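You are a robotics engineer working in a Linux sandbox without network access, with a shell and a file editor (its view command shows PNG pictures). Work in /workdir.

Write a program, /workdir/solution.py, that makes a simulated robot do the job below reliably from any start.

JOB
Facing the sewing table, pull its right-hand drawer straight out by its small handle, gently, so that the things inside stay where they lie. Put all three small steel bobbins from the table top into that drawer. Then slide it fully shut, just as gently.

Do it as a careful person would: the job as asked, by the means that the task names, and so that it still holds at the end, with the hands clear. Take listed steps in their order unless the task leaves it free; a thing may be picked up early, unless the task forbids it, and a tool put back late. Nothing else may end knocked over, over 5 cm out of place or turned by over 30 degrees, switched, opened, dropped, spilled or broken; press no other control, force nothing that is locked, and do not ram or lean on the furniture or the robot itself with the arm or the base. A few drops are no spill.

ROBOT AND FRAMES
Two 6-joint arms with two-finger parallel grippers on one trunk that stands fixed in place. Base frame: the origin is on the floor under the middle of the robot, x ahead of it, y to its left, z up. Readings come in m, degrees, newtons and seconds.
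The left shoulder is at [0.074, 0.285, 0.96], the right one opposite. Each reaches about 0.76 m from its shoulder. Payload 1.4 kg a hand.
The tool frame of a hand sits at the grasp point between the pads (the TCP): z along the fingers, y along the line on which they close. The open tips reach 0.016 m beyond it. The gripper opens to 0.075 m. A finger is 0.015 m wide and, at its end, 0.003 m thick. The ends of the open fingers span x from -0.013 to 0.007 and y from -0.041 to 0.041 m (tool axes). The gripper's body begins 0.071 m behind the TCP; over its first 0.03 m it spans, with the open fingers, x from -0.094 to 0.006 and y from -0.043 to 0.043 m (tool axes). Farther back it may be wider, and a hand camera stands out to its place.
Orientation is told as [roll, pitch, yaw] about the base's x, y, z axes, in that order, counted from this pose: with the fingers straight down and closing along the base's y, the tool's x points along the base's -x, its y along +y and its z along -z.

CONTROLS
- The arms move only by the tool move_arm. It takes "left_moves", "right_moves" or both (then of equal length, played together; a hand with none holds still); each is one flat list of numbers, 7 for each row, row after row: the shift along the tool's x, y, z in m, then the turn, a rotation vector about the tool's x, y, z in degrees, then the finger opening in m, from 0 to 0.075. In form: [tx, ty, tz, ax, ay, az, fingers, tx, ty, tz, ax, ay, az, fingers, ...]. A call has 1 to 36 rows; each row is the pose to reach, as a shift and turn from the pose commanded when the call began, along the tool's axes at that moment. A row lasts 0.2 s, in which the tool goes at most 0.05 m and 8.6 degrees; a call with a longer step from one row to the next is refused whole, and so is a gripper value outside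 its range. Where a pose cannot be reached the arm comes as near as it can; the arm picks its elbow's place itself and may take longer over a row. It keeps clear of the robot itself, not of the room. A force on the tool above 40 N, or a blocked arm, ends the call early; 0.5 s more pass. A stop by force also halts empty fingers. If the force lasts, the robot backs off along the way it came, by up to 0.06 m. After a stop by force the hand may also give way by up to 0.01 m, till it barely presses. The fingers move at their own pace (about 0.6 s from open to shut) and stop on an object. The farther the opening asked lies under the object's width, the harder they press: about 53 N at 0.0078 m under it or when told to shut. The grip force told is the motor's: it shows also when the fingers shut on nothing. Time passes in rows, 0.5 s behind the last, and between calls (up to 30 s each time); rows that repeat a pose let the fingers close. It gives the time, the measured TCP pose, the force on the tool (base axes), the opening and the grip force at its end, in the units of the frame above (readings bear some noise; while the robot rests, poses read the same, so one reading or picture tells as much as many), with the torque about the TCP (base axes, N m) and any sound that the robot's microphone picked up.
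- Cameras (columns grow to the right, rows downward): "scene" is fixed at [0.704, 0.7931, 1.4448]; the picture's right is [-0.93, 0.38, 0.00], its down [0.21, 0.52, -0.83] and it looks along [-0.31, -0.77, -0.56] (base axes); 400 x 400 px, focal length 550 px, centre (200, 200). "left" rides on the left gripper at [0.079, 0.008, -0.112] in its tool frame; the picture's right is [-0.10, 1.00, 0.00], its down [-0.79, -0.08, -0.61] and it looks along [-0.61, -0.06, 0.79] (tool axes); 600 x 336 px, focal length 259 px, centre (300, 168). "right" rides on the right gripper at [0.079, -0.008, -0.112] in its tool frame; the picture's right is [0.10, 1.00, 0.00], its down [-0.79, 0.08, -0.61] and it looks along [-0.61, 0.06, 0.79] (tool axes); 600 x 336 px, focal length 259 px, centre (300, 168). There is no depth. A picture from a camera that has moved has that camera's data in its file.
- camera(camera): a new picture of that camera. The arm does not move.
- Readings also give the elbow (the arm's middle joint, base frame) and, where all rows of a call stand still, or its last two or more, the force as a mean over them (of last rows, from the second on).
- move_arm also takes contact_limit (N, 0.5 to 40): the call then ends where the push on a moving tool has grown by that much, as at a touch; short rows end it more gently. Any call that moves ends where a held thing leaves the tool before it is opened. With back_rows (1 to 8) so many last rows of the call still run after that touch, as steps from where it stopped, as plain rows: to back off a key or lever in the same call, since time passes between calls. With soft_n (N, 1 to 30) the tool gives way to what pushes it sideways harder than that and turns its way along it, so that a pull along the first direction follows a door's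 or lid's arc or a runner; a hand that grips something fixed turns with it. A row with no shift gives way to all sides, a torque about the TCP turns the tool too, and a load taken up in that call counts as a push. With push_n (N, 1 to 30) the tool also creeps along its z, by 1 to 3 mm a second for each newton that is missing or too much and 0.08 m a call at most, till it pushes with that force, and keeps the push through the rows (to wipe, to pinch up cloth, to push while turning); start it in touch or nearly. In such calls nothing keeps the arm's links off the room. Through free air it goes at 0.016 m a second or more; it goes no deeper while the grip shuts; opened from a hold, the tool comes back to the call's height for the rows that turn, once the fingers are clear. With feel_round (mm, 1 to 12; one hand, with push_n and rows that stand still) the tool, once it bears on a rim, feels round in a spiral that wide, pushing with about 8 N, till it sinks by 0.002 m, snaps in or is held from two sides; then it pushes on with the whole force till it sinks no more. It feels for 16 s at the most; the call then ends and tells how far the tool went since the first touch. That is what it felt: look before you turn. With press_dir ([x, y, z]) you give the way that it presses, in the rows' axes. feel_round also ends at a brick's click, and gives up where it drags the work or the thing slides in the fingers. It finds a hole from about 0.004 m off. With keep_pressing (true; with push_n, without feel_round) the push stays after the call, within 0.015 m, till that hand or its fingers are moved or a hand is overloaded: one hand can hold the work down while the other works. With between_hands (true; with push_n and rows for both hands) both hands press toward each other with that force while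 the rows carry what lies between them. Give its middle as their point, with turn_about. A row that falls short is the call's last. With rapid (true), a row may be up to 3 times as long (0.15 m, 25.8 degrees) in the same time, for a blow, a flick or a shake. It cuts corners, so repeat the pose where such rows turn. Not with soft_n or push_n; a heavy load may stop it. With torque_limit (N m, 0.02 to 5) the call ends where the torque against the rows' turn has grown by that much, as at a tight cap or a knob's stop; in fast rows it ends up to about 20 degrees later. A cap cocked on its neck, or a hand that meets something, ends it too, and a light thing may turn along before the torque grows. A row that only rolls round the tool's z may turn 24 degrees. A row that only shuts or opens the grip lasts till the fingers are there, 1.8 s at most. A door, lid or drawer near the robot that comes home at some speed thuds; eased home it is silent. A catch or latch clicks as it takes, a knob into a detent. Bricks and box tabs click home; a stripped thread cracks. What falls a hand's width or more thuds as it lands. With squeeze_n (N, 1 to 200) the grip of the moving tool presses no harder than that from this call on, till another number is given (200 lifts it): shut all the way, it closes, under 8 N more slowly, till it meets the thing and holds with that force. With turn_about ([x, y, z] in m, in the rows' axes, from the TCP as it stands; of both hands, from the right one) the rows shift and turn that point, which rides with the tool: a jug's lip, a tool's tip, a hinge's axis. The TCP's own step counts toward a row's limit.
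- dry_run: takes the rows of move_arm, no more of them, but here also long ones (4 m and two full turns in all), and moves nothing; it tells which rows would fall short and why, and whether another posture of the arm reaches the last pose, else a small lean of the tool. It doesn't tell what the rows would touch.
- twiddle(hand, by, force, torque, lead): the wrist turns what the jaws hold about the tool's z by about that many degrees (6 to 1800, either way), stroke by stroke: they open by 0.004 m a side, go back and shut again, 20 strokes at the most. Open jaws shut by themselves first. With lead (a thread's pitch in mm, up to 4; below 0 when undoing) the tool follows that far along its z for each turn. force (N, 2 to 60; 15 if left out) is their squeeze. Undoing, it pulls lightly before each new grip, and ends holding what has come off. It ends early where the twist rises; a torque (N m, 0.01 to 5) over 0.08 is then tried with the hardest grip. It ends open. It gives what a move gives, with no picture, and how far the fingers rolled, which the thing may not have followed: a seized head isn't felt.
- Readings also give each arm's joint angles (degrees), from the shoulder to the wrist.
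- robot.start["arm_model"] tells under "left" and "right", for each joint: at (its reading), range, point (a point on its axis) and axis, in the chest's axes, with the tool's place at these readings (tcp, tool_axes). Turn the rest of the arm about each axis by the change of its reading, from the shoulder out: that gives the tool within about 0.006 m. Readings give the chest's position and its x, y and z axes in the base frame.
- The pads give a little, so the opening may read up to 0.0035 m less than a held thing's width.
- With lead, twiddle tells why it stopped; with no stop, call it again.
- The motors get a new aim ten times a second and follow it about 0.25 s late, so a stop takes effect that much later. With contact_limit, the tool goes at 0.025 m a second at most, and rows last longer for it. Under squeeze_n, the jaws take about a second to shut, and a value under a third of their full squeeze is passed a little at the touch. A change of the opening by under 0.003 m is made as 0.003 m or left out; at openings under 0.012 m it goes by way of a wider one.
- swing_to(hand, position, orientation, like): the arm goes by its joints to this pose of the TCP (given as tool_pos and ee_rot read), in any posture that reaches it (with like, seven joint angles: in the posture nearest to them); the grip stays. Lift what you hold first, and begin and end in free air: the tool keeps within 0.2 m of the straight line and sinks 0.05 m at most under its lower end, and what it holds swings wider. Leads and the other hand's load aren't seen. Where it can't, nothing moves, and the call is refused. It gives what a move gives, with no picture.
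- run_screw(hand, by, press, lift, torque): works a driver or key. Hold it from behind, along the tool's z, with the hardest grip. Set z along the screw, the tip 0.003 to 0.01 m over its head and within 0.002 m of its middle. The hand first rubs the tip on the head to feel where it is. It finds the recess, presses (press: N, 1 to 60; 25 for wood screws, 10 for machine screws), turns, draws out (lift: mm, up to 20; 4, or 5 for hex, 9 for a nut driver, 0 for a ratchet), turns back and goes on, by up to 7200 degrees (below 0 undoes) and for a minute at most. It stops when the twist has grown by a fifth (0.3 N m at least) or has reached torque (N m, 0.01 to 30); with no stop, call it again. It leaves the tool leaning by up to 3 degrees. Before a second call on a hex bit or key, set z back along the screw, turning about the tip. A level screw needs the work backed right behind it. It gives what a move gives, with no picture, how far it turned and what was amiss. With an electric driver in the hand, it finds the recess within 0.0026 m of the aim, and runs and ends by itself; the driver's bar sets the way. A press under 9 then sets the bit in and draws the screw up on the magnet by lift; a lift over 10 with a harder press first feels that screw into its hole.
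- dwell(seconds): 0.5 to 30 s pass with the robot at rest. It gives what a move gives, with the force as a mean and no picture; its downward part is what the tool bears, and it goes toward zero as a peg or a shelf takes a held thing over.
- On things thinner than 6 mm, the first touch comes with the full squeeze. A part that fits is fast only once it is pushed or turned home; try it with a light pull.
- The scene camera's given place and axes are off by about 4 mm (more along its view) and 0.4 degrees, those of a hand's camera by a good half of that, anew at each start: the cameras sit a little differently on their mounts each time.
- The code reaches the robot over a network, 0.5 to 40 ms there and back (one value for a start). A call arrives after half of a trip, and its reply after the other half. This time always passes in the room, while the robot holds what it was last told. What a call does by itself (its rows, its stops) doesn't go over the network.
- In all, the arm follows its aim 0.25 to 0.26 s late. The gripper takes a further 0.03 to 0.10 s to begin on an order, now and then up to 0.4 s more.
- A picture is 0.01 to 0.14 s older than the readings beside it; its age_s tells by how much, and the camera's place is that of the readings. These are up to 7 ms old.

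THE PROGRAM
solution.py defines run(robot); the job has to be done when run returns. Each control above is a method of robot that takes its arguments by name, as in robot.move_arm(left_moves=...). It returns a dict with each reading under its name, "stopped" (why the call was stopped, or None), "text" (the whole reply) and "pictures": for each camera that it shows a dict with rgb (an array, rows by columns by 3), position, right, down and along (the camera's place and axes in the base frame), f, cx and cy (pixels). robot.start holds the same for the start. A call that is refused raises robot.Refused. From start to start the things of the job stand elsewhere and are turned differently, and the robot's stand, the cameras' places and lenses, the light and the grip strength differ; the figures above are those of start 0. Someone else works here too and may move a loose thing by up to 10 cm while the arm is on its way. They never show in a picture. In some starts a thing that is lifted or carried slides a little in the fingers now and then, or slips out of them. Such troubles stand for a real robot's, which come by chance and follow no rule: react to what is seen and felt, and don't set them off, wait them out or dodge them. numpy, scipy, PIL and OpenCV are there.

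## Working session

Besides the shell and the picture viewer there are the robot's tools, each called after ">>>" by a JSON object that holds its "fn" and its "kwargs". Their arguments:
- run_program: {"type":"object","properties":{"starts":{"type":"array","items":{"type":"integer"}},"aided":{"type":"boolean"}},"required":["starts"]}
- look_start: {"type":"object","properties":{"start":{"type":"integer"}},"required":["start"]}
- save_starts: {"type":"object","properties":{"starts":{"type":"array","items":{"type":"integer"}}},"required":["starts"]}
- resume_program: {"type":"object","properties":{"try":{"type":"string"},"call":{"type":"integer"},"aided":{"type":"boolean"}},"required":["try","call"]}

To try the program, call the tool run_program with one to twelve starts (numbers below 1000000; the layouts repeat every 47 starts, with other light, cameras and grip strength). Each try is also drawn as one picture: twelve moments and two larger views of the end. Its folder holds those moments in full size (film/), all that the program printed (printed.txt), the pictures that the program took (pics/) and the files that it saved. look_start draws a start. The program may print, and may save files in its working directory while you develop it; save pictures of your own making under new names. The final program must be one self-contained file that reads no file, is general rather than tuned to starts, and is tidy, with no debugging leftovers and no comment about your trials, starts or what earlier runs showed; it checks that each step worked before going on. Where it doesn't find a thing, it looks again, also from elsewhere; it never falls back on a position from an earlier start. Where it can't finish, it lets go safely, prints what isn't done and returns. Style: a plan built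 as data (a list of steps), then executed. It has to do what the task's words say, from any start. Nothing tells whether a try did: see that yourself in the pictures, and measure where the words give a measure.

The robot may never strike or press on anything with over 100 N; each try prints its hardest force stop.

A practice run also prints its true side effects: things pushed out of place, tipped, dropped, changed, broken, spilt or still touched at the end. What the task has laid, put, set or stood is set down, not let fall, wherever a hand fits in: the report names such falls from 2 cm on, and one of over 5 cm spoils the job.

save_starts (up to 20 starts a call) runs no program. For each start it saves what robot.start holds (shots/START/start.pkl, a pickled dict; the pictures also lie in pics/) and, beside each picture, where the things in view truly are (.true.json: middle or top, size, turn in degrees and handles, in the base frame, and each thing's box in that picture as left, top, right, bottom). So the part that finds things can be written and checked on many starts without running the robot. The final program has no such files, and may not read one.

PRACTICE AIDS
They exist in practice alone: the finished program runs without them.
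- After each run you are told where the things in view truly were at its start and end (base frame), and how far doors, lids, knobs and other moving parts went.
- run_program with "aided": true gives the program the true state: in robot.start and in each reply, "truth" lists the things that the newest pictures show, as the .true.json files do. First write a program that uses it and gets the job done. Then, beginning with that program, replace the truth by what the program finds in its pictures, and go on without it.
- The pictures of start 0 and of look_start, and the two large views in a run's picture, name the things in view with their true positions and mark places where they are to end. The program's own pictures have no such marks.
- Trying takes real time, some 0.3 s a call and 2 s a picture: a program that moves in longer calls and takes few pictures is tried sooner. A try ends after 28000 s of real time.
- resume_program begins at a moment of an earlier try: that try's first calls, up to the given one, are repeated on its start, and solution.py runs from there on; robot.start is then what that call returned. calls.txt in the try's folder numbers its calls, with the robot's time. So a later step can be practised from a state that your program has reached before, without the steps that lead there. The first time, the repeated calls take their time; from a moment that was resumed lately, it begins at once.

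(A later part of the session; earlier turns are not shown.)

>>> {"fn": "run_program", "kwargs": {"starts": [235,237,239,240,246,250,266,276,263,279], "aided": true}}

```text
start 235: the program ran to its end; ended at 286 s after 134 calls; force stops 0; side effects: none; picture: runs/025_start235/film.png
truly, at the start (base frame, m): sewing table right drawer middle [0.787, -0.211, 0.651], slid to 0.0 (shut 0.0, open 0.34); bobbin middle [0.595, -0.233, 0.757], turned -63.0 degrees; bobbin middle [0.604, -0.454, 0.757], turned -154.0 degrees; bobbin middle [0.539, -0.235, 0.757], turned -110.0 degrees; rough stone middle [0.364, -0.512, 0.865], turned 116.0 degrees; rough stone middle [0.406, -0.557, 0.864], turned -103.0 degrees; rough stone middle [0.31, -0.566, 0.863], turned 160.0 degrees; stone tray middle [0.332, -0.587, 0.862], turned -135.0 degrees; rough stone middle [0.353, -0.608, 0.864], turned 169.0 degrees; pin cushion middle [0.672, -0.431, 0.77]; rough stone middle [0.3, -0.661, 0.863], turned -176.0 degrees
truly, at the end (base frame, m): sewing table right drawer middle [0.787, -0.211, 0.651], slid to 0.0 (shut 0.0, open 0.34); rough stone middle [0.364, -0.512, 0.865], turned 116.0 degrees; rough stone middle [0.406, -0.557, 0.864], turned -103.0 degrees; rough stone middle [0.31, -0.566, 0.863], turned 160.0 degrees; stone tray middle [0.332, -0.587, 0.862], turned -135.0 degrees; rough stone middle [0.353, -0.608, 0.864], turned 169.0 degrees; rough stone middle [0.258, -0.619, 0.863], turned 64.0 degrees; rough stone middle [0.3, -0.661, 0.863], turned -176.0 degrees; stone tumbler power switch middle [0.488, -0.679, 0.887], slid to -0.0 (shut 0.0, open 0.012)
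truly, parts that move: sewing table right drawer slides from 0 (shut) to 340 (open) mm: 0 at the start, 0 to 297.2 on the way, 0 at the end; stone tumbler power switch slides from 0 (shut) to 12 (open) mm: -0 at the start, -0 to -0 on the way, -0 at the end; sewing machine power switch slides from 0 (shut) to 12 (open) mm: -0 at the start, -0 to -0 on the way, -0 at the end; sewing machine stitch dial turns from 0 (shut) to 180 (open) degrees: 0 at the start, 0 to 0 on the way, 0 at the end; sewing machine hand wheel turns from 0 (shut) to 360 (open) degrees: -0 at the start, -0 to -0 on the way, -0 at the end
All steps are done.

start 237: the program ran to its end; ended at 257 s after 121 calls; force stops 0; side effects: none; picture: runs/025_start237/film.png
truly, at the start (base frame, m): sewing table right drawer middle [0.787, -0.14, 0.651], slid to 0.0 (shut 0.0, open 0.34); bobbin middle [0.53, -0.168, 0.757], turned 8.0 degrees; bobbin middle [0.537, -0.247, 0.757], turned 62.0 degrees; bobbin middle [0.566, -0.36, 0.757], turned -121.0 degrees; rough stone middle [0.364, -0.441, 0.865], turned 116.0 degrees; rough stone middle [0.406, -0.486, 0.864], turned -103.0 degrees; rough stone middle [0.31, -0.495, 0.863], turned 160.0 degrees; stone tray middle [0.332, -0.516, 0.862], turned -135.0 degrees; rough stone middle [0.353, -0.538, 0.864], turned 169.0 degrees; rough stone middle [0.258, -0.548, 0.863], turned 64.0 degrees; rough stone middle [0.3, -0.591, 0.863], turned -176.0 degrees; pin cushion middle [0.672, -0.361, 0.77]; stone tumbler power switch middle [0.488, -0.608, 0.887], slid to -0.0 (shut 0.0, open 0.012)
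truly, at the end (base frame, m): sewing table right drawer middle [0.787, -0.14, 0.651], slid to 0.0 (shut 0.0, open 0.34); rough stone middle [0.364, -0.441, 0.865], turned 116.0 degrees; rough stone middle [0.406, -0.486, 0.864], turned -103.0 degrees; rough stone middle [0.31, -0.495, 0.863], turned 160.0 degrees; stone tray middle [0.332, -0.516, 0.862], turned -135.0 degrees; rough stone middle [0.353, -0.538, 0.864], turned 169.0 degrees; rough stone middle [0.258, -0.548, 0.863], turned 64.0 degrees; rough stone middle [0.3, -0.591, 0.863], turned -176.0 degrees; stone tumbler power switch middle [0.488, -0.608, 0.887], slid to -0.0 (shut 0.0, open 0.012); pin cushion middle [0.672, -0.361, 0.77]
truly, parts that move: sewing table right drawer slides from 0 (shut) to 340 (open) mm: 0 at the start, 0 to 293.8 on the way, 0 at the end; stone tumbler power switch slides from 0 (shut) to 12 (open) mm: -0 at the start, -0 to -0 on the way, -0 at the end; sewing machine power switch slides from 0 (shut) to 12 (open) mm: -0 at the start, -0 to -0 on the way, -0 at the end; stone tumbler lid turns from 0 (shut) to 95 (open) degrees: -0 at the start, -0 to -0 on the way, -0 at the end; sewing machine stitch dial turns from 0 (shut) to 180 (open) degrees: 0 at the start, 0 to 0 on the way, 0 at the end; sewing machine hand wheel turns from 0 (shut) to 360 (open) degrees: -0 at the start, -0 to -0 on the way, -0 at the end
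All steps are done.

start 239: the program ran to its end; ended at 292 s after 136 calls; force stops 0; side effects: none; picture: runs/025_start239/film.png
truly, at the start (base frame, m): sewing table right drawer middle [0.822, -0.175, 0.651], slid to 0.0 (shut 0.0, open 0.34); bobbin middle [0.661, -0.091, 0.757], turned -76.0 degrees; bobbin middle [0.542, -0.272, 0.757], turned -179.0 degrees; bobbin middle [0.54, -0.327, 0.757], turned -47.0 degrees; rough stone middle [0.345, -0.53, 0.863], turned 160.0 degrees; rough stone middle [0.293, -0.583, 0.863], turned 64.0 degrees; stone tray middle [0.368, -0.552, 0.862], turned -135.0 degrees; rough stone middle [0.399, -0.477, 0.865], turned 116.0 degrees; rough stone middle [0.388, -0.573, 0.864], turned 169.0 degrees; rough stone middle [0.335, -0.626, 0.863], turned -176.0 degrees; rough stone middle [0.442, -0.521, 0.864], turned -103.0 degrees; pot saucer middle [0.184, -0.679, 0.862], turned 135.0 degrees; clay pot middle [0.269, -0.792, 0.895], turned 135.0 degrees; potting bench left drawer middle [0.264, -0.734, 0.751], slid to 0.0 (shut 0.0, open 0.34); soil scoop middle [0.163, -0.841, 0.871], turned 135.0 degrees; stone tumbler middle [0.559, -0.757, 0.935], turned -135.0 degrees
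truly, at the end (base frame, m): sewing table right drawer middle [0.822, -0.175, 0.651], slid to -0.0 (shut 0.0, open 0.34); rough stone middle [0.399, -0.477, 0.865], turned 116.0 degrees; rough stone middle [0.345, -0.53, 0.863], turned 160.0 degrees; rough stone middle [0.442, -0.521, 0.864], turned -103.0 degrees; stone tray middle [0.368, -0.552, 0.862], turned -135.0 degrees; rough stone middle [0.388, -0.573, 0.864], turned 169.0 degrees; rough stone middle [0.293, -0.583, 0.863], turned 64.0 degrees; rough stone middle [0.335, -0.626, 0.863], turned -176.0 degrees; stone tumbler power switch middle [0.523, -0.643, 0.887], slid to -0.0 (shut 0.0, open 0.012)
truly, parts that move: sewing table right drawer slides from 0 (shut) to 340 (open) mm: 0 at the start, 0 to 285.9 on the way, -0 at the end; potting bench left drawer slides from 0 (shut) to 340 (open) mm: 0 at the start, 0 to 0 on the way, 0 at the end; stone tumbler power switch slides from 0 (shut) to 12 (open) mm: -0 at the start, -0 to -0 on the way, -0 at the end; sewing machine power switch slides from 0 (shut) to 12 (open) mm: -0 at the start, -0 to -0 on the way, -0 at the end; sewing machine stitch dial turns from 0 (shut) to 180 (open) degrees: 0 at the start, 0 to 0 on the way, 0 at the end; sewing machine hand wheel turns from 0 (shut) to 360 (open) degrees: -0 at the start, -0 to -0 on the way, -0 at the end; stone tumbler lid turns from 0 (shut) to 95 (open) degrees: -0 at the start, -0 to -0 on the way, -0 at the end; sewing machine run switch slides from 0 (shut) to 12 (open) mm: -0 at the start, -0 to -0 on the way, -0 at the end
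All steps are done.

start 240: the program ran to its end; ended at 264 s after 127 calls; force stops 0; side effects: none; picture: runs/025_start240/film.png
truly, at the start (base frame, m): sewing table right drawer middle [0.787, -0.14, 0.651], slid to 0.0 (shut 0.0, open 0.34); bobbin middle [0.576, -0.144, 0.757], turned -110.0 degrees; bobbin middle [0.672, -0.214, 0.757], turned -136.0 degrees; bobbin middle [0.451, -0.216, 0.757], turned -17.0 degrees; rough stone middle [0.364, -0.441, 0.865], turned 116.0 degrees; rough stone middle [0.406, -0.486, 0.864], turned -103.0 degrees; rough stone middle [0.31, -0.495, 0.863], turned 160.0 degrees; stone tray middle [0.332, -0.516, 0.862], turned -135.0 degrees; rough stone middle [0.353, -0.538, 0.864], turned 169.0 degrees; rough stone middle [0.258, -0.548, 0.863], turned 64.0 degrees; pin cushion middle [0.672, -0.361, 0.77]; rough stone middle [0.3, -0.591, 0.863], turned -176.0 degrees
truly, at the end (base frame, m): sewing table right drawer middle [0.787, -0.14, 0.651], slid to -0.0 (shut 0.0, open 0.34); rough stone middle [0.364, -0.441, 0.865], turned 116.0 degrees; rough stone middle [0.406, -0.486, 0.864], turned -103.0 degrees; rough stone middle [0.31, -0.495, 0.863], turned 160.0 degrees; stone tray middle [0.332, -0.516, 0.862], turned -135.0 degrees; rough stone middle [0.353, -0.538, 0.864], turned 169.0 degrees; rough stone middle [0.258, -0.548, 0.863], turned 64.0 degrees; rough stone middle [0.3, -0.591, 0.863], turned -176.0 degrees; stone tumbler power switch middle [0.488, -0.608, 0.887], slid to -0.0 (shut 0.0, open 0.012); pin cushion middle [0.672, -0.361, 0.77]
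truly, parts that move: sewing table right drawer slides from 0 (shut) to 340 (open) mm: 0 at the start, 0 to 295.4 on the way, -0 at the end; stone tumbler power switch slides from 0 (shut) to 12 (open) mm: -0 at the start, -0 to -0 on the way, -0 at the end; sewing machine power switch slides from 0 (shut) to 12 (open) mm: -0 at the start, -0 to -0 on the way, -0 at the end; sewing machine stitch dial turns from 0 (shut) to 180 (open) degrees: 0 at the start, 0 to 0 on the way, 0 at the end; sewing machine hand wheel turns from 0 (shut) to 360 (open) degrees: -0 at the start, -0 to -0 on the way, -0 at the end; sewing machine needle bar slides from 0 (shut) to 12 (open) mm: 0.2 at the start, 0.2 to 0.2 on the way, 0.2 at the end
All steps are done.

start 246: the program ran to its end; ended at 285 s after 133 calls; force stops 0; side effects: none; picture: runs/025_start246/film.png
truly, at the start (base frame, m): sewing table right drawer middle [0.858, -0.211, 0.651], slid to 0.0 (shut 0.0, open 0.34); bobbin middle [0.548, -0.319, 0.757], turned 70.0 degrees; bobbin middle [0.508, -0.296, 0.757], turned 135.0 degrees; bobbin middle [0.609, -0.363, 0.757], turned -135.0 degrees; rough stone middle [0.434, -0.512, 0.865], turned 116.0 degrees; rough stone middle [0.381, -0.566, 0.863], turned 160.0 degrees; rough stone middle [0.477, -0.557, 0.864], turned -103.0 degrees; stone tray middle [0.403, -0.587, 0.862], turned -135.0 degrees; rough stone middle [0.328, -0.619, 0.863], turned 64.0 degrees; rough stone middle [0.424, -0.608, 0.864], turned 169.0 degrees; rough stone middle [0.371, -0.661, 0.863], turned -176.0 degrees
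truly, at the end (base frame, m): sewing table right drawer middle [0.858, -0.211, 0.651], slid to 0.0 (shut 0.0, open 0.34); bobbin middle [0.701, -0.257, 0.645], turned 103.0 degrees; bobbin middle [0.727, -0.312, 0.644], turned -148.0 degrees; bobbin middle [0.785, -0.284, 0.645], turned -100.0 degrees; rough stone middle [0.434, -0.512, 0.865], turned 116.0 degrees; rough stone middle [0.381, -0.566, 0.863], turned 160.0 degrees; rough stone middle [0.477, -0.557, 0.864], turned -103.0 degrees; stone tray middle [0.403, -0.587, 0.862], turned -135.0 degrees; rough stone middle [0.424, -0.608, 0.864], turned 169.0 degrees; rough stone middle [0.328, -0.619, 0.863], turned 64.0 degrees; rough stone middle [0.371, -0.661, 0.863], turned -176.0 degrees
truly, parts that move: sewing table right drawer slides from 0 (shut) to 340 (open) mm: 0 at the start, 0 to 289.4 on the way, 0 at the end; sewing machine power switch slides from 0 (shut) to 12 (open) mm: -0 at the start, -0 to -0 on the way, -0 at the end; sewing machine stitch dial turns from 0 (shut) to 180 (open) degrees: 0 at the start, 0 to 0 on the way, 0 at the end; stone tumbler power switch slides from 0 (shut) to 12 (open) mm: -0 at the start, -0 to -0 on the way, -0 at the end; sewing machine hand wheel turns from 0 (shut) to 360 (open) degrees: -0 at the start, -0 to -0 on the way, -0 at the end
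All steps are done.

start 250: the program ran to its end; ended at 239 s after 111 calls; force stops 0; side effects: none; picture: runs/025_start250/film.png
truly, at the start (base frame, m): sewing table right drawer middle [0.787, -0.281, 0.651], slid to 0.0 (shut 0.0, open 0.34); bobbin middle [0.689, -0.265, 0.757], turned 11.0 degrees; bobbin middle [0.576, -0.375, 0.757], turned 128.0 degrees; bobbin middle [0.595, -0.454, 0.757], turned 138.0 degrees; rough stone middle [0.364, -0.583, 0.865], turned 116.0 degrees; rough stone middle [0.31, -0.637, 0.863], turned 160.0 degrees; rough stone middle [0.406, -0.627, 0.864], turned -103.0 degrees; stone tray middle [0.332, -0.658, 0.862], turned -135.0 degrees; rough stone middle [0.353, -0.679, 0.864], turned 169.0 degrees
truly, at the end (base frame, m): sewing table right drawer middle [0.787, -0.281, 0.651], slid to 0.0 (shut 0.0, open 0.34); bobbin middle [0.689, -0.381, 0.645], turned 174.0 degrees; bobbin middle [0.733, -0.341, 0.645], turned -164.0 degrees; rough stone middle [0.364, -0.583, 0.865], turned 116.0 degrees; rough stone middle [0.406, -0.627, 0.864], turned -103.0 degrees; rough stone middle [0.31, -0.637, 0.863], turned 160.0 degrees; stone tray middle [0.332, -0.658, 0.862], turned -135.0 degrees; rough stone middle [0.353, -0.679, 0.864], turned 169.0 degrees
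truly, parts that move: sewing table right drawer slides from 0 (shut) to 340 (open) mm: 0 at the start, 0 to 291.9 on the way, 0 at the end; sewing machine power switch slides from 0 (shut) to 12 (open) mm: -0 at the start, -0 to -0 on the way, -0 at the end; sewing machine stitch dial turns from 0 (shut) to 180 (open) degrees: 0 at the start, 0 to 0 on the way, 0 at the end; sewing machine hand wheel turns from 0 (shut) to 360 (open) degrees: -0 at the start, -0 to -0 on the way, -0 at the end; stone tumbler power switch slides from 0 (shut) to 12 (open) mm: -0 at the start, -0 to -0 on the way, -0 at the end; sewing machine winder switch slides from 0 (shut) to 12 (open) mm: 0 at the start, 0 to 0 on the way, 0 at the end; sewing machine run switch slides from 0 (shut) to 12 (open) mm: -0 at the start, -0 to -0 on the way, -0 at the end; sewing machine needle bar slides from 0 (shut) to 12 (open) mm: 0.2 at the start, 0.2 to 0.2 on the way, 0.2 at the end
All steps are done.

start 266: the program ran to its end; ended at 264 s after 123 calls; force stops 0; side effects: none; picture: runs/025_start266/film.png
truly, at the start (base frame, m): sewing table right drawer middle [0.787, -0.281, 0.651], slid to 0.0 (shut 0.0, open 0.34); bobbin middle [0.735, -0.315, 0.757], turned -42.0 degrees; bobbin middle [0.613, -0.412, 0.757], turned -63.0 degrees; bobbin middle [0.55, -0.447, 0.757], turned 178.0 degrees; rough stone middle [0.364, -0.583, 0.865], turned 116.0 degrees; rough stone middle [0.406, -0.627, 0.864], turned -103.0 degrees; stone tray middle [0.332, -0.658, 0.862], turned -135.0 degrees; rough stone middle [0.353, -0.679, 0.864], turned 169.0 degrees; pin cushion middle [0.672, -0.502, 0.77]; rough stone middle [0.3, -0.732, 0.863], turned -176.0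 degrees; stone tumbler power switch middle [0.488, -0.75, 0.887], slid to -0.0 (shut 0.0, open 0.012); sewing machine power switch middle [0.817, -0.371, 0.844], slid to -0.0 (shut 0.0, open 0.012); sewing machine stitch dial middle [0.829, -0.348, 0.96], turned to 0.0 degrees (shut 0.0, open 180.0)
truly, at the end (base frame, m): sewing table right drawer middle [0.787, -0.281, 0.651], slid to -0.0 (shut 0.0, open 0.34); bobbin middle [0.746, -0.329, 0.645], turned -33.0 degrees; bobbin middle [0.697, -0.383, 0.645], turned -150.0 degrees; rough stone middle [0.364, -0.583, 0.865], turned 116.0 degrees; rough stone middle [0.406, -0.627, 0.864], turned -103.0 degrees; rough stone middle [0.31, -0.637, 0.863], turned 160.0 degrees; stone tray middle [0.332, -0.658, 0.862], turned -135.0 degrees; rough stone middle [0.353, -0.679, 0.864], turned 169.0 degrees; rough stone middle [0.258, -0.689, 0.863], turned 64.0 degrees
truly, parts that move: sewing table right drawer slides from 0 (shut) to 340 (open) mm: 0 at the start, 0 to 292.1 on the way, -0 at the end; stone tumbler power switch slides from 0 (shut) to 12 (open) mm: -0 at the start, -0 to -0 on the way, -0 at the end; sewing machine power switch slides from 0 (shut) to 12 (open) mm: -0 at the start, -0 to -0 on the way, -0 at the end; sewing machine stitch dial turns from 0 (shut) to 180 (open) degrees: 0 at the start, 0 to 0 on the way, 0 at the end; sewing machine hand wheel turns from 0 (shut) to 360 (open) degrees: -0 at the start, -0 to -0 on the way, -0 at the end; sewing machine presser foot slides from 0 (shut) to 14 (open) mm: 0.1 at the start, 0.1 to 0.1 on the way, 0.1 at the end
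note #113 heard: thud
All steps are done.

start 276: the program ran to its end; ended at 251 s after 118 calls; force stops 0; side effects: none; picture: runs/025_start276/film.png
truly, at the start (base frame, m): sewing table right drawer middle [0.822, -0.246, 0.651], slid to 0.0 (shut 0.0, open 0.34); bobbin middle [0.725, -0.254, 0.757], turned 147.0 degrees; bobbin middle [0.592, -0.251, 0.757], turned 146.0 degrees; bobbin middle [0.622, -0.31, 0.757], turned 13.0 degrees; rough stone middle [0.399, -0.547, 0.865], turned 116.0 degrees; rough stone middle [0.345, -0.601, 0.863], turned 160.0 degrees; rough stone middle [0.442, -0.592, 0.864], turned -103.0 degrees; stone tray middle [0.368, -0.622, 0.862], turned -135.0 degrees; rough stone middle [0.388, -0.644, 0.864], turned 169.0 degrees; rough stone middle [0.293, -0.654, 0.863], turned 64.0 degrees
truly, at the end (base frame, m): sewing table right drawer middle [0.822, -0.246, 0.651], slid to -0.0 (shut 0.0, open 0.34); bobbin middle [0.722, -0.345, 0.645], turned 169.0 degrees; bobbin middle [0.771, -0.304, 0.645], turned 30.0 degrees; rough stone middle [0.399, -0.547, 0.865], turned 116.0 degrees; rough stone middle [0.345, -0.601, 0.863], turned 160.0 degrees; rough stone middle [0.442, -0.592, 0.864], turned -103.0 degrees; stone tray middle [0.368, -0.622, 0.862], turned -135.0 degrees; rough stone middle [0.388, -0.644, 0.864], turned 169.0 degrees; rough stone middle [0.293, -0.654, 0.863], turned 64.0 degrees; rough stone middle [0.335, -0.697, 0.863], turned -176.0 degrees
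truly, parts that move: sewing table right drawer slides from 0 (shut) to 340 (open) mm: 0 at the start, 0 to 288.2 on the way, -0 at the end; sewing machine power switch slides from 0 (shut) to 12 (open) mm: -0 at the start, -0 to -0 on the way, -0 at the end; sewing machine stitch dial turns from 0 (shut) to 180 (open) degrees: 0 at the start, 0 to 0 on the way, 0 at the end; stone tumbler power switch slides from 0 (shut) to 12 (open) mm: -0 at the start, -0 to -0 on the way, -0 at the end; sewing machine hand wheel turns from 0 (shut) to 360 (open) degrees: -0 at the start, -0 to -0 on the way, -0 at the end; sewing machine run switch slides from 0 (shut) to 12 (open) mm: -0 at the start, -0 to -0 on the way, -0 at the end; sewing machine needle bar slides from 0 (shut) to 12 (open) mm: 0.2 at the start, 0.2 to 0.2 on the way, 0.2 at the end; sewing machine presser foot slides from 0 (shut) to 14 (open) mm: 0.1 at the start, 0.1 to 0.1 on the way, 0.1 at the end
note #110 heard: thud
All steps are done.

start 263: the program ran to its end; ended at 375 s after 175 calls; force stops 1, the hardest at 40 N; side effects: none; picture: runs/025_start263/film.png
truly, at the start (base frame, m): sewing table right drawer middle [0.752, -0.246, 0.651], slid to 0.0 (shut 0.0, open 0.34); bobbin middle [0.579, -0.223, 0.757], turned 39.0 degrees; bobbin middle [0.511, -0.245, 0.757], turned 64.0 degrees; bobbin middle [0.454, -0.363, 0.757], turned -138.0 degrees; rough stone middle [0.371, -0.592, 0.864], turned -103.0 degrees; stone tray middle [0.297, -0.622, 0.862], turned -135.0 degrees; rough stone middle [0.222, -0.654, 0.863], turned 64.0 degrees; pin cushion middle [0.636, -0.467, 0.77]
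truly, at the end (base frame, m): sewing table right drawer middle [0.752, -0.246, 0.651], slid to 0.0 (shut 0.0, open 0.34); rough stone middle [0.328, -0.547, 0.865], turned 116.0 degrees; rough stone middle [0.371, -0.592, 0.864], turned -103.0 degrees; rough stone middle [0.275, -0.601, 0.863], turned 160.0 degrees; stone tray middle [0.297, -0.622, 0.862], turned -135.0 degrees; rough stone middle [0.222, -0.654, 0.863], turned 64.0 degrees; pin cushion middle [0.636, -0.467, 0.77]; sewing machine stitch dial middle [0.794, -0.313, 0.96], turned to 0.0 degrees (shut 0.0, open 180.0)
truly, parts that move: sewing table right drawer slides from 0 (shut) to 340 (open) mm: 0 at the start, 0 to 292.3 on the way, 0 at the end; sewing machine stitch dial turns from 0 (shut) to 180 (open) degrees: 0 at the start, 0 to 0 on the way, 0 at the end; sewing machine power switch slides from 0 (shut) to 12 (open) mm: -0 at the start, -0 to -0 on the way, -0 at the end; stone tumbler power switch slides from 0 (shut) to 12 (open) mm: -0 at the start, -0 to -0 on the way, -0 at the end; sewing machine hand wheel turns from 0 (shut) to 360 (open) degrees: -0 at the start, -0 to -0 on the way, -0 at the end
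While trying to slide the drawer shut: the left arm was stopped (stopped in row 6 (left hand): the force on the tool passed its limit at 40 N (the readings are from after the stop); the commanded pose is now the measured one).
All steps are done.

start 279: the program ran to its end; ended at 317 s after 153 calls; force stops 0; side effects: none; picture: runs/025_start279/film.png
truly, at the start (base frame, m): sewing table right drawer middle [0.822, -0.175, 0.651], slid to 0.0 (shut 0.0, open 0.34); bobbin middle [0.698, -0.158, 0.757], turned -112.0 degrees; bobbin middle [0.658, -0.122, 0.757], turned 78.0 degrees; bobbin middle [0.536, -0.314, 0.757], turned -98.0 degrees; rough stone middle [0.399, -0.477, 0.865], turned 116.0 degrees; rough stone middle [0.345, -0.53, 0.863], turned 160.0 degrees; rough stone middle [0.442, -0.521, 0.864], turned -103.0 degrees; stone tray middle [0.368, -0.552, 0.862], turned -135.0 degrees; rough stone middle [0.388, -0.573, 0.864], turned 169.0 degrees; rough stone middle [0.335, -0.626, 0.863], turned -176.0 degrees; pin cushion middle [0.707, -0.396, 0.77]
truly, at the end (base frame, m): sewing table right drawer middle [0.822, -0.175, 0.651], slid to 0.0 (shut 0.0, open 0.34); rough stone middle [0.399, -0.477, 0.865], turned 116.0 degrees; rough stone middle [0.345, -0.53, 0.863], turned 160.0 degrees; rough stone middle [0.442, -0.521, 0.864], turned -103.0 degrees; stone tray middle [0.368, -0.552, 0.862], turned -135.0 degrees; rough stone middle [0.388, -0.573, 0.864], turned 169.0 degrees; rough stone middle [0.293, -0.583, 0.863], turned 64.0 degrees; rough stone middle [0.335, -0.626, 0.863], turned -176.0 degrees; stone tumbler power switch middle [0.523, -0.643, 0.887], slid to -0.0 (shut 0.0, open 0.012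)
truly, parts that move: sewing table right drawer slides from 0 (shut) to 340 (open) mm: 0 at the start, 0 to 293.9 on the way, 0 at the end; stone tumbler power switch slides from 0 (shut) to 12 (open) mm: -0 at the start, -0 to -0 on the way, -0 at the end; sewing machine power switch slides from 0 (shut) to 12 (open) mm: -0 at the start, -0 to -0 on the way, -0 at the end; sewing machine stitch dial turns from 0 (shut) to 180 (open) degrees: 0 at the start, 0 to 0 on the way, 0 at the end; sewing machine hand wheel turns from 0 (shut) to 360 (open) degrees: -0 at the start, -0 to -0 on the way, -0 at the end; sewing machine run switch slides from 0 (shut) to 12 (open) mm: -0 at the start, -0 to -0 on the way, -0 at the end; sewing machine needle bar slides from 0 (shut) to 12 (open) mm: 0.2 at the start, 0.2 to 0.2 on the way, 0.2 at the end
All steps are done.
```

```bash
cd /workdir; awk '/grip 0 0.00|grip 0 0.010/{n++} n>=2' runs/025_start263/trace.txt | grep -v "slide \|^note" | cut -c1-135 | head -70; for d in runs/025_*; do echo $d $(awk '/grip 0 0.009|grip 0 0.010/{n++} n>=2' $d/trace.txt | grep -c "bear \[0. 0") $(grep "bear" $d/trace.txt | tail -1 | cut -c22-100) $(grep " table " $d/trace.txt | tail -1 | cut -c18-40); done
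```

```text
#104 grip 0 0.0084 56.1 [-293.6   -4.1  662.5] dip 42
#106 bear [5. 0. 0.] f [0. 0. 0.] at [-294.1   -4.1  661.4] F [-8.9  0.8  9.5] rot [-0.3  1.2  0.4]
#107 bear [10.  0.  0.] f [2.4 0.  0. ] at [-293.3   -4.   661.6] F [-16.7  -0.1  14.1] rot [-0.3  0.9  0.4]
#108 bear [10.  0.  0.] f [7.4 0.  0. ] at [-288.6   -4.1  662. ] F [-17.    1.6  12. ] rot [-0.2  0.6  0.4]
#109 bear [10.  0.  0.] f [10.6  0.   0. ] at [-280.5   -3.9  661.9] F [-16.8   0.6  12.1] rot [-0.3  0.4  0.3]
#110 bear [25.  0.  0.] f [11.8  0.   0. ] at [-256.4   -3.3  662.3] F [-17.3   0.3  12.1] rot [-0.2  0.3  0.3]
#111 bear [62.5  0.   0. ] f [12.4  0.   0. ] at [-197.1   -1.9  661.7] F [-20.7  -0.3  15.2] rot [-0.2  0.7  0.4]
#112 bear [156.2   0.    0. ] f [14.6  0.   0. ] at [-41.    1.2 663.7] F [-23.3  -1.5  11.7] rot [-0.   0.4  0.7]
#113 bear [21.1  0.   0. ] f [14.7  0.   0. ] at [-21.3   1.7 663.7] F [-27.   -3.4  12.5] rot [-0.1  0.7  0.7]
#114 bear [0. 0. 0.] f [18.2  0.   0. ] at [-20.3   1.9 664.1] F [-14.1   1.2   7.4] rot [0.2 0.1 0.3]
#115 bear [0. 0. 0.] f [19.1  0.   0. ] at [-20.1   1.3 663.5] F [-16.8   0.1   8.2] rot [0.3 0.2 0.3]
#116 bear [0. 0. 0.] f [20.9  0.   0. ] at [-18.3   2.5 663.9] F [-12.6   0.2   6.8] rot [ 0.8 -0.1  1. ]
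#117 bear [0. 0. 0.] f [21.  0.  0.] at [-17.    3.3 663.8] F [-10.5   1.6   7.6] rot [0.8 0.  0.9]
#118 bear [0. 0. 0.] f [21.6  0.   0. ] at [-15.9   3.2 663.9] F [-15.1  -0.1   7.2] rot [0.6 0.  0.7]
#119 bear [0. 0. 0.] f [22.3  0.   0. ] at [-14.6   3.4 663. ] F [-20.1  -1.3   9.7] rot [0.9 0.1 0.9]
#120 bear [0. 0. 0.] f [22.9  0.   0. ] at [-13.2   4.2 662.8] F [-17.5  -0.9   9.6] rot [1.2 0.2 1.4]
#121 bear [0. 0. 0.] f [23.2  0.   0. ] at [-11.1   4.3 662.5] F [-13.9  -0.8   7.3] rot [ 1.  -0.1  1.1]
#122 bear [0. 0. 0.] f [22.7  0.   0. ] at [-10.4   4.5 662.4] F [-16.5  -1.    7.5] rot [0.9 0.2 1. ]
#123 bear [0. 0. 0.] f [23.7  0.   0. ] at [ -9.5   4.7 661.5] F [-18.8  -1.5   9.5] rot [1.1 0.1 1.2]
#124 bear [0. 0. 0.] f [24.6  0.   0. ] at [ -8.    4.7 660.7] F [-18.7  -2.8  10.1] rot [ 0.9 -0.2  0.9]
#125 bear [0. 0. 0.] f [24.7  0.   0. ] at [ -6.2   5.9 661.3] F [-13.6  -1.1   8.1] rot [ 0.8 -0.3  1. ]
#126 bear [0. 0. 0.] f [24.3  0.   0. ] at [ -5.3   5.5 660.5] F [-13.9  -1.3   7.6] rot [ 0.8 -0.3  0.8]
#127 bear [0. 0. 0.] f [25.  0.  0.] at [ -4.7   6.2 660.6] F [-17.5  -1.1   8.6] rot [ 0.6 -0.1  0.6]
#128 bear [0. 0. 0.] f [26.3  0.   0. ] at [ -3.6   6.4 660.3] F [-13.2  -1.3   6.9] rot [ 0.4 -0.2  0.5]
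#129 bear [0. 0. 0.] f [26.7  0.   0. ] at [ -1.5   6.5 661.2] F [-14.3  -1.7   8.9] rot [ 0.5 -0.6  0.4]
#130 bear [0. 0. 0.] f [25.5  0.   0. ] at [ -0.4   6.3 660.3] F [-18.7  -2.5  10.3] rot [ 0.4 -0.2  0.4]
#131 bear [0. 0. 0.] f [25.9  0.   0. ] at [ -0.2   7.  660.3] F [-11.7  -1.2   6.8] rot [ 0.3 -0.1  0.4]
#132 bear [0. 0. 0.] f [27.6  0.   0. ] at [  1.3   7.2 659.6] F [-13.6  -1.8   7.3] rot [ 0.3 -0.6  0.3]
#133 bear [0. 0. 0.] f [27.2  0.   0. ] at [  3.4   6.6 660.5] F [-11.3  -1.    5.9] rot [ 0.4 -0.7  0.2]
#134 bear [0. 0. 0.] f [25.7  0.   0. ] at [  3.    7.2 659.7] F [-12.8  -1.7   6.8] rot [0.1 0.  0.2]
#135 bear [0. 0. 0.] f [28.3  0.   0. ] at [  4.5   7.7 660. ] F [-18.2  -2.1   9.5] rot [ 0.1 -0.2  0.1]
#136 bear [0. 0. 0.] f [27.8  0.   0. ] at [  5.6   6.7 659.6] F [-24.2  -3.2  11.9] rot [ 0.  -0.1 -0.1]
#137 bear [0. 0. 0.] f [28.  0.  0.] at [  6.5   6.8 660.1] F [-16.7  -1.8   9.3] rot [ 0.  -0.1 -0. ]
#140 grip 0.036 0.036 0.0 [ -3.3   7.1 648.6] dip 38
#142  table left (71, 9) dr -0.9 place [ 612.5 -105.2  -45.2]
#144  table left (40, 9) dr -1.5 place [ 612.4 -104.9  -45.2]
#146  table left (68, 9) dr -1.2 place [ 612.3 -104.7  -45.1]
#149 grip 0 0.0088 55.5 [ -0.5  -0.5 670.6] dip 40
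#151 bear [0. 0. 0.] f [2. 0. 0.] at [ -0.7  -2.7 668.7] F [-5.2 -0.3  4.9] rot [ 0.   0.2 -0.1] stops so far: 1, the hardest at 40 N
#152 bear [0. 0. 0.] f [3.8 0.  0. ] at [  0.   -3.8 669.5] F [-13.1  -1.3   7.9] rot [-0.1 -0.  -0. ] stops so far: 1, the hardest at 
#153 bear [0. 0. 0.] f [5. 0. 0.] at [ -0.7  -3.9 668.1] F [-13.4  -2.3   7.5] rot [-0.   0.5 -0.1] stops so far: 1, the hardest at 40 
#154 bear [0. 0. 0.] f [7.8 0.  0. ] at [  0.   -3.5 668.9] F [-11.    0.2   7.5] rot [-0.   0.3  0.1] stops so far: 1, the hardest at 
#155 bear [0. 0. 0.] f [9. 0. 0.] at [  0.1  -3.2 669. ] F [-15.7   0.1  10.1] rot [-0.   0.3  0.1] stops so far: 1, the hardest at 40 
#156 bear [0. 0. 0.] f [11.  0.  0.] at [ -0.1  -3.2 668.4] F [-12.9   0.5   9. ] rot [-0.1  0.6 -0.1] stops so far: 1, the hardest at 
#157 bear [0. 0. 0.] f [13.2  0.   0. ] at [  0.1  -2.9 668.9] F [-15.8   1.   10.7] rot [0.  0.2 0.1] stops so far: 1, the hardest at 
#158 bear [0. 0. 0.] f [15.  0.  0.] at [  0.4  -2.8 669.3] F [-7.5  2.1  8. ] rot [ 0.   0.3 -0.1] stops so far: 1, the hardest at 40 
#159 bear [0. 0. 0.] f [16.7  0.   0. ] at [  0.6  -3.7 669. ] F [-6.6  3.7  8.6] rot [ 0.   0.5 -0.1] stops so far: 1, the hardest at 
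#160 bear [0. 0. 0.] f [18.6  0.   0. ] at [  0.4  -3.4 668.8] F [-8.1  2.7  8.4] rot [-0.1  0.5  0.1] stops so far: 1, the hardest at 
#161 bear [0. 0. 0.] f [20.7  0.   0. ] at [  0.6  -4.  668.4] F [-15.6   2.6  12.1] rot [0.1 0.3 0. ] stops so far: 1, the hardest at 
#162 bear [0. 0. 0.] f [22.6  0.   0. ] at [  0.8  -3.7 668.9] F [-11.5   2.6  11.4] rot [-0.   0.4  0.1] stops so far: 1, the hardest 
#163 bear [0. 0. 0.] f [24.4  0.   0. ] at [  0.2  -3.2 667.6] F [-9.8  3.2 11.6] rot [0.  0.7 0.1] stops so far: 1, the hardest at 40 
#164 bear [0. 0. 0.] f [26.9  0.   0. ] at [  0.6  -4.  667.8] F [-9.3  4.  12.1] rot [ 0.1 -0.1 -0. ] stops so far: 1, the hardest at 
#165 bear [0. 0. 0.] f [28.5  0.   0. ] at [  1.1  -4.  668. ] F [-14.1   2.7  13.8] rot [ 0.3 -0.1  0.3] stops so far: 1, the hardest 
#166 bear [0. 0. 0.] f [30.1  0.   0. ] at [  1.4  -3.2 667.8] F [-8.8  4.4 11.9] rot [0.6 0.5 0.6] stops so far: 1, the hardest at 40 
#167 bear [0. 0. 0.] f [31.9  0.   0. ] at [  1.7  -3.5 667.9] F [-10.1   3.6  13.1] rot [0.4 0.2 0.4] stops so far: 1, the hardest at 
#169 grip 0.036 0.0356 0.1 [ -0.3  -3.  666.8] dip 46
#171  table left (34, 14) dr -3.4 place [ 612.4 -104.9  -45.2]
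#174  table right (95, 56) dr -0.7 place [ 612.7 -104.5  -45.2]
All steps are done.
runs/025_start235 0 f [20.6 0. 0. ] at [ 11.1 -14.9 672.6] F [-17.4 -2.4 11. ] rot [ 0.4 -0.1 (101, 36) dr -0.2 plac
runs/025_start237 13 f [14.3 0. 0. ] at [ 7.8 0.4 669.8] F [-16.9 -2. 9. ] rot [-0.1 0.2 (64, 25) dr -0.4 place
runs/025_start239 17 f [21.4 0. 0. ] at [ 7.4 -7.1 669.5] F [-24.1 -5.3 14.2] rot [0.2 0.3 0. (71, 23) dr -0.3 place
runs/025_start240 9 f [15.1 0. 0. ] at [ 0.7 -0.5 671.7] F [-13.6 0.8 6.7] rot [ 0. -0.2 (72, 13) dr 0.2 place
runs/025_start246 8 f [22.1 0. 0. ] at [ 13.2 -23.8 665.9] F [-19.3 -9.2 8.1] rot [ 0. 0. -0 (118, 32) dr -0.1 plac
runs/025_start250 5 f [13.8 0. 0. ] at [ 6.8 -3.7 667.2] F [-17.4 -13.6 12.5] rot [ 0.1 -0.1 (109, 34) dr 0.4 place
runs/025_start263 0 f [31.9 0. 0. ] at [ 1.7 -3.5 667.9] F [-10.1 3.6 13.1] rot [0.4 0.2 0. (95, 56) dr -0.7 place
runs/025_start266 8 f [21.5 0. 0. ] at [ 10.2 -7. 667.1] F [-22.7 -13. 13.6] rot [0. 0. 0.] (91, 52) dr 0.4 place
runs/025_start276 6 f [17. 0. 0.] at [ 11.1 -23.1 670.2] F [-18. -14.5 12.8] rot [-0.1 0.1 -0. (133, 19) dr -1.0 plac
runs/025_start279 36 f [26.7 0. 0. ] at [ 19.5 -15. 677.7] F [-21.3 -5.8 11.6] rot [ 0.2 -0.1 (76, 9) dr -0.5 place
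```

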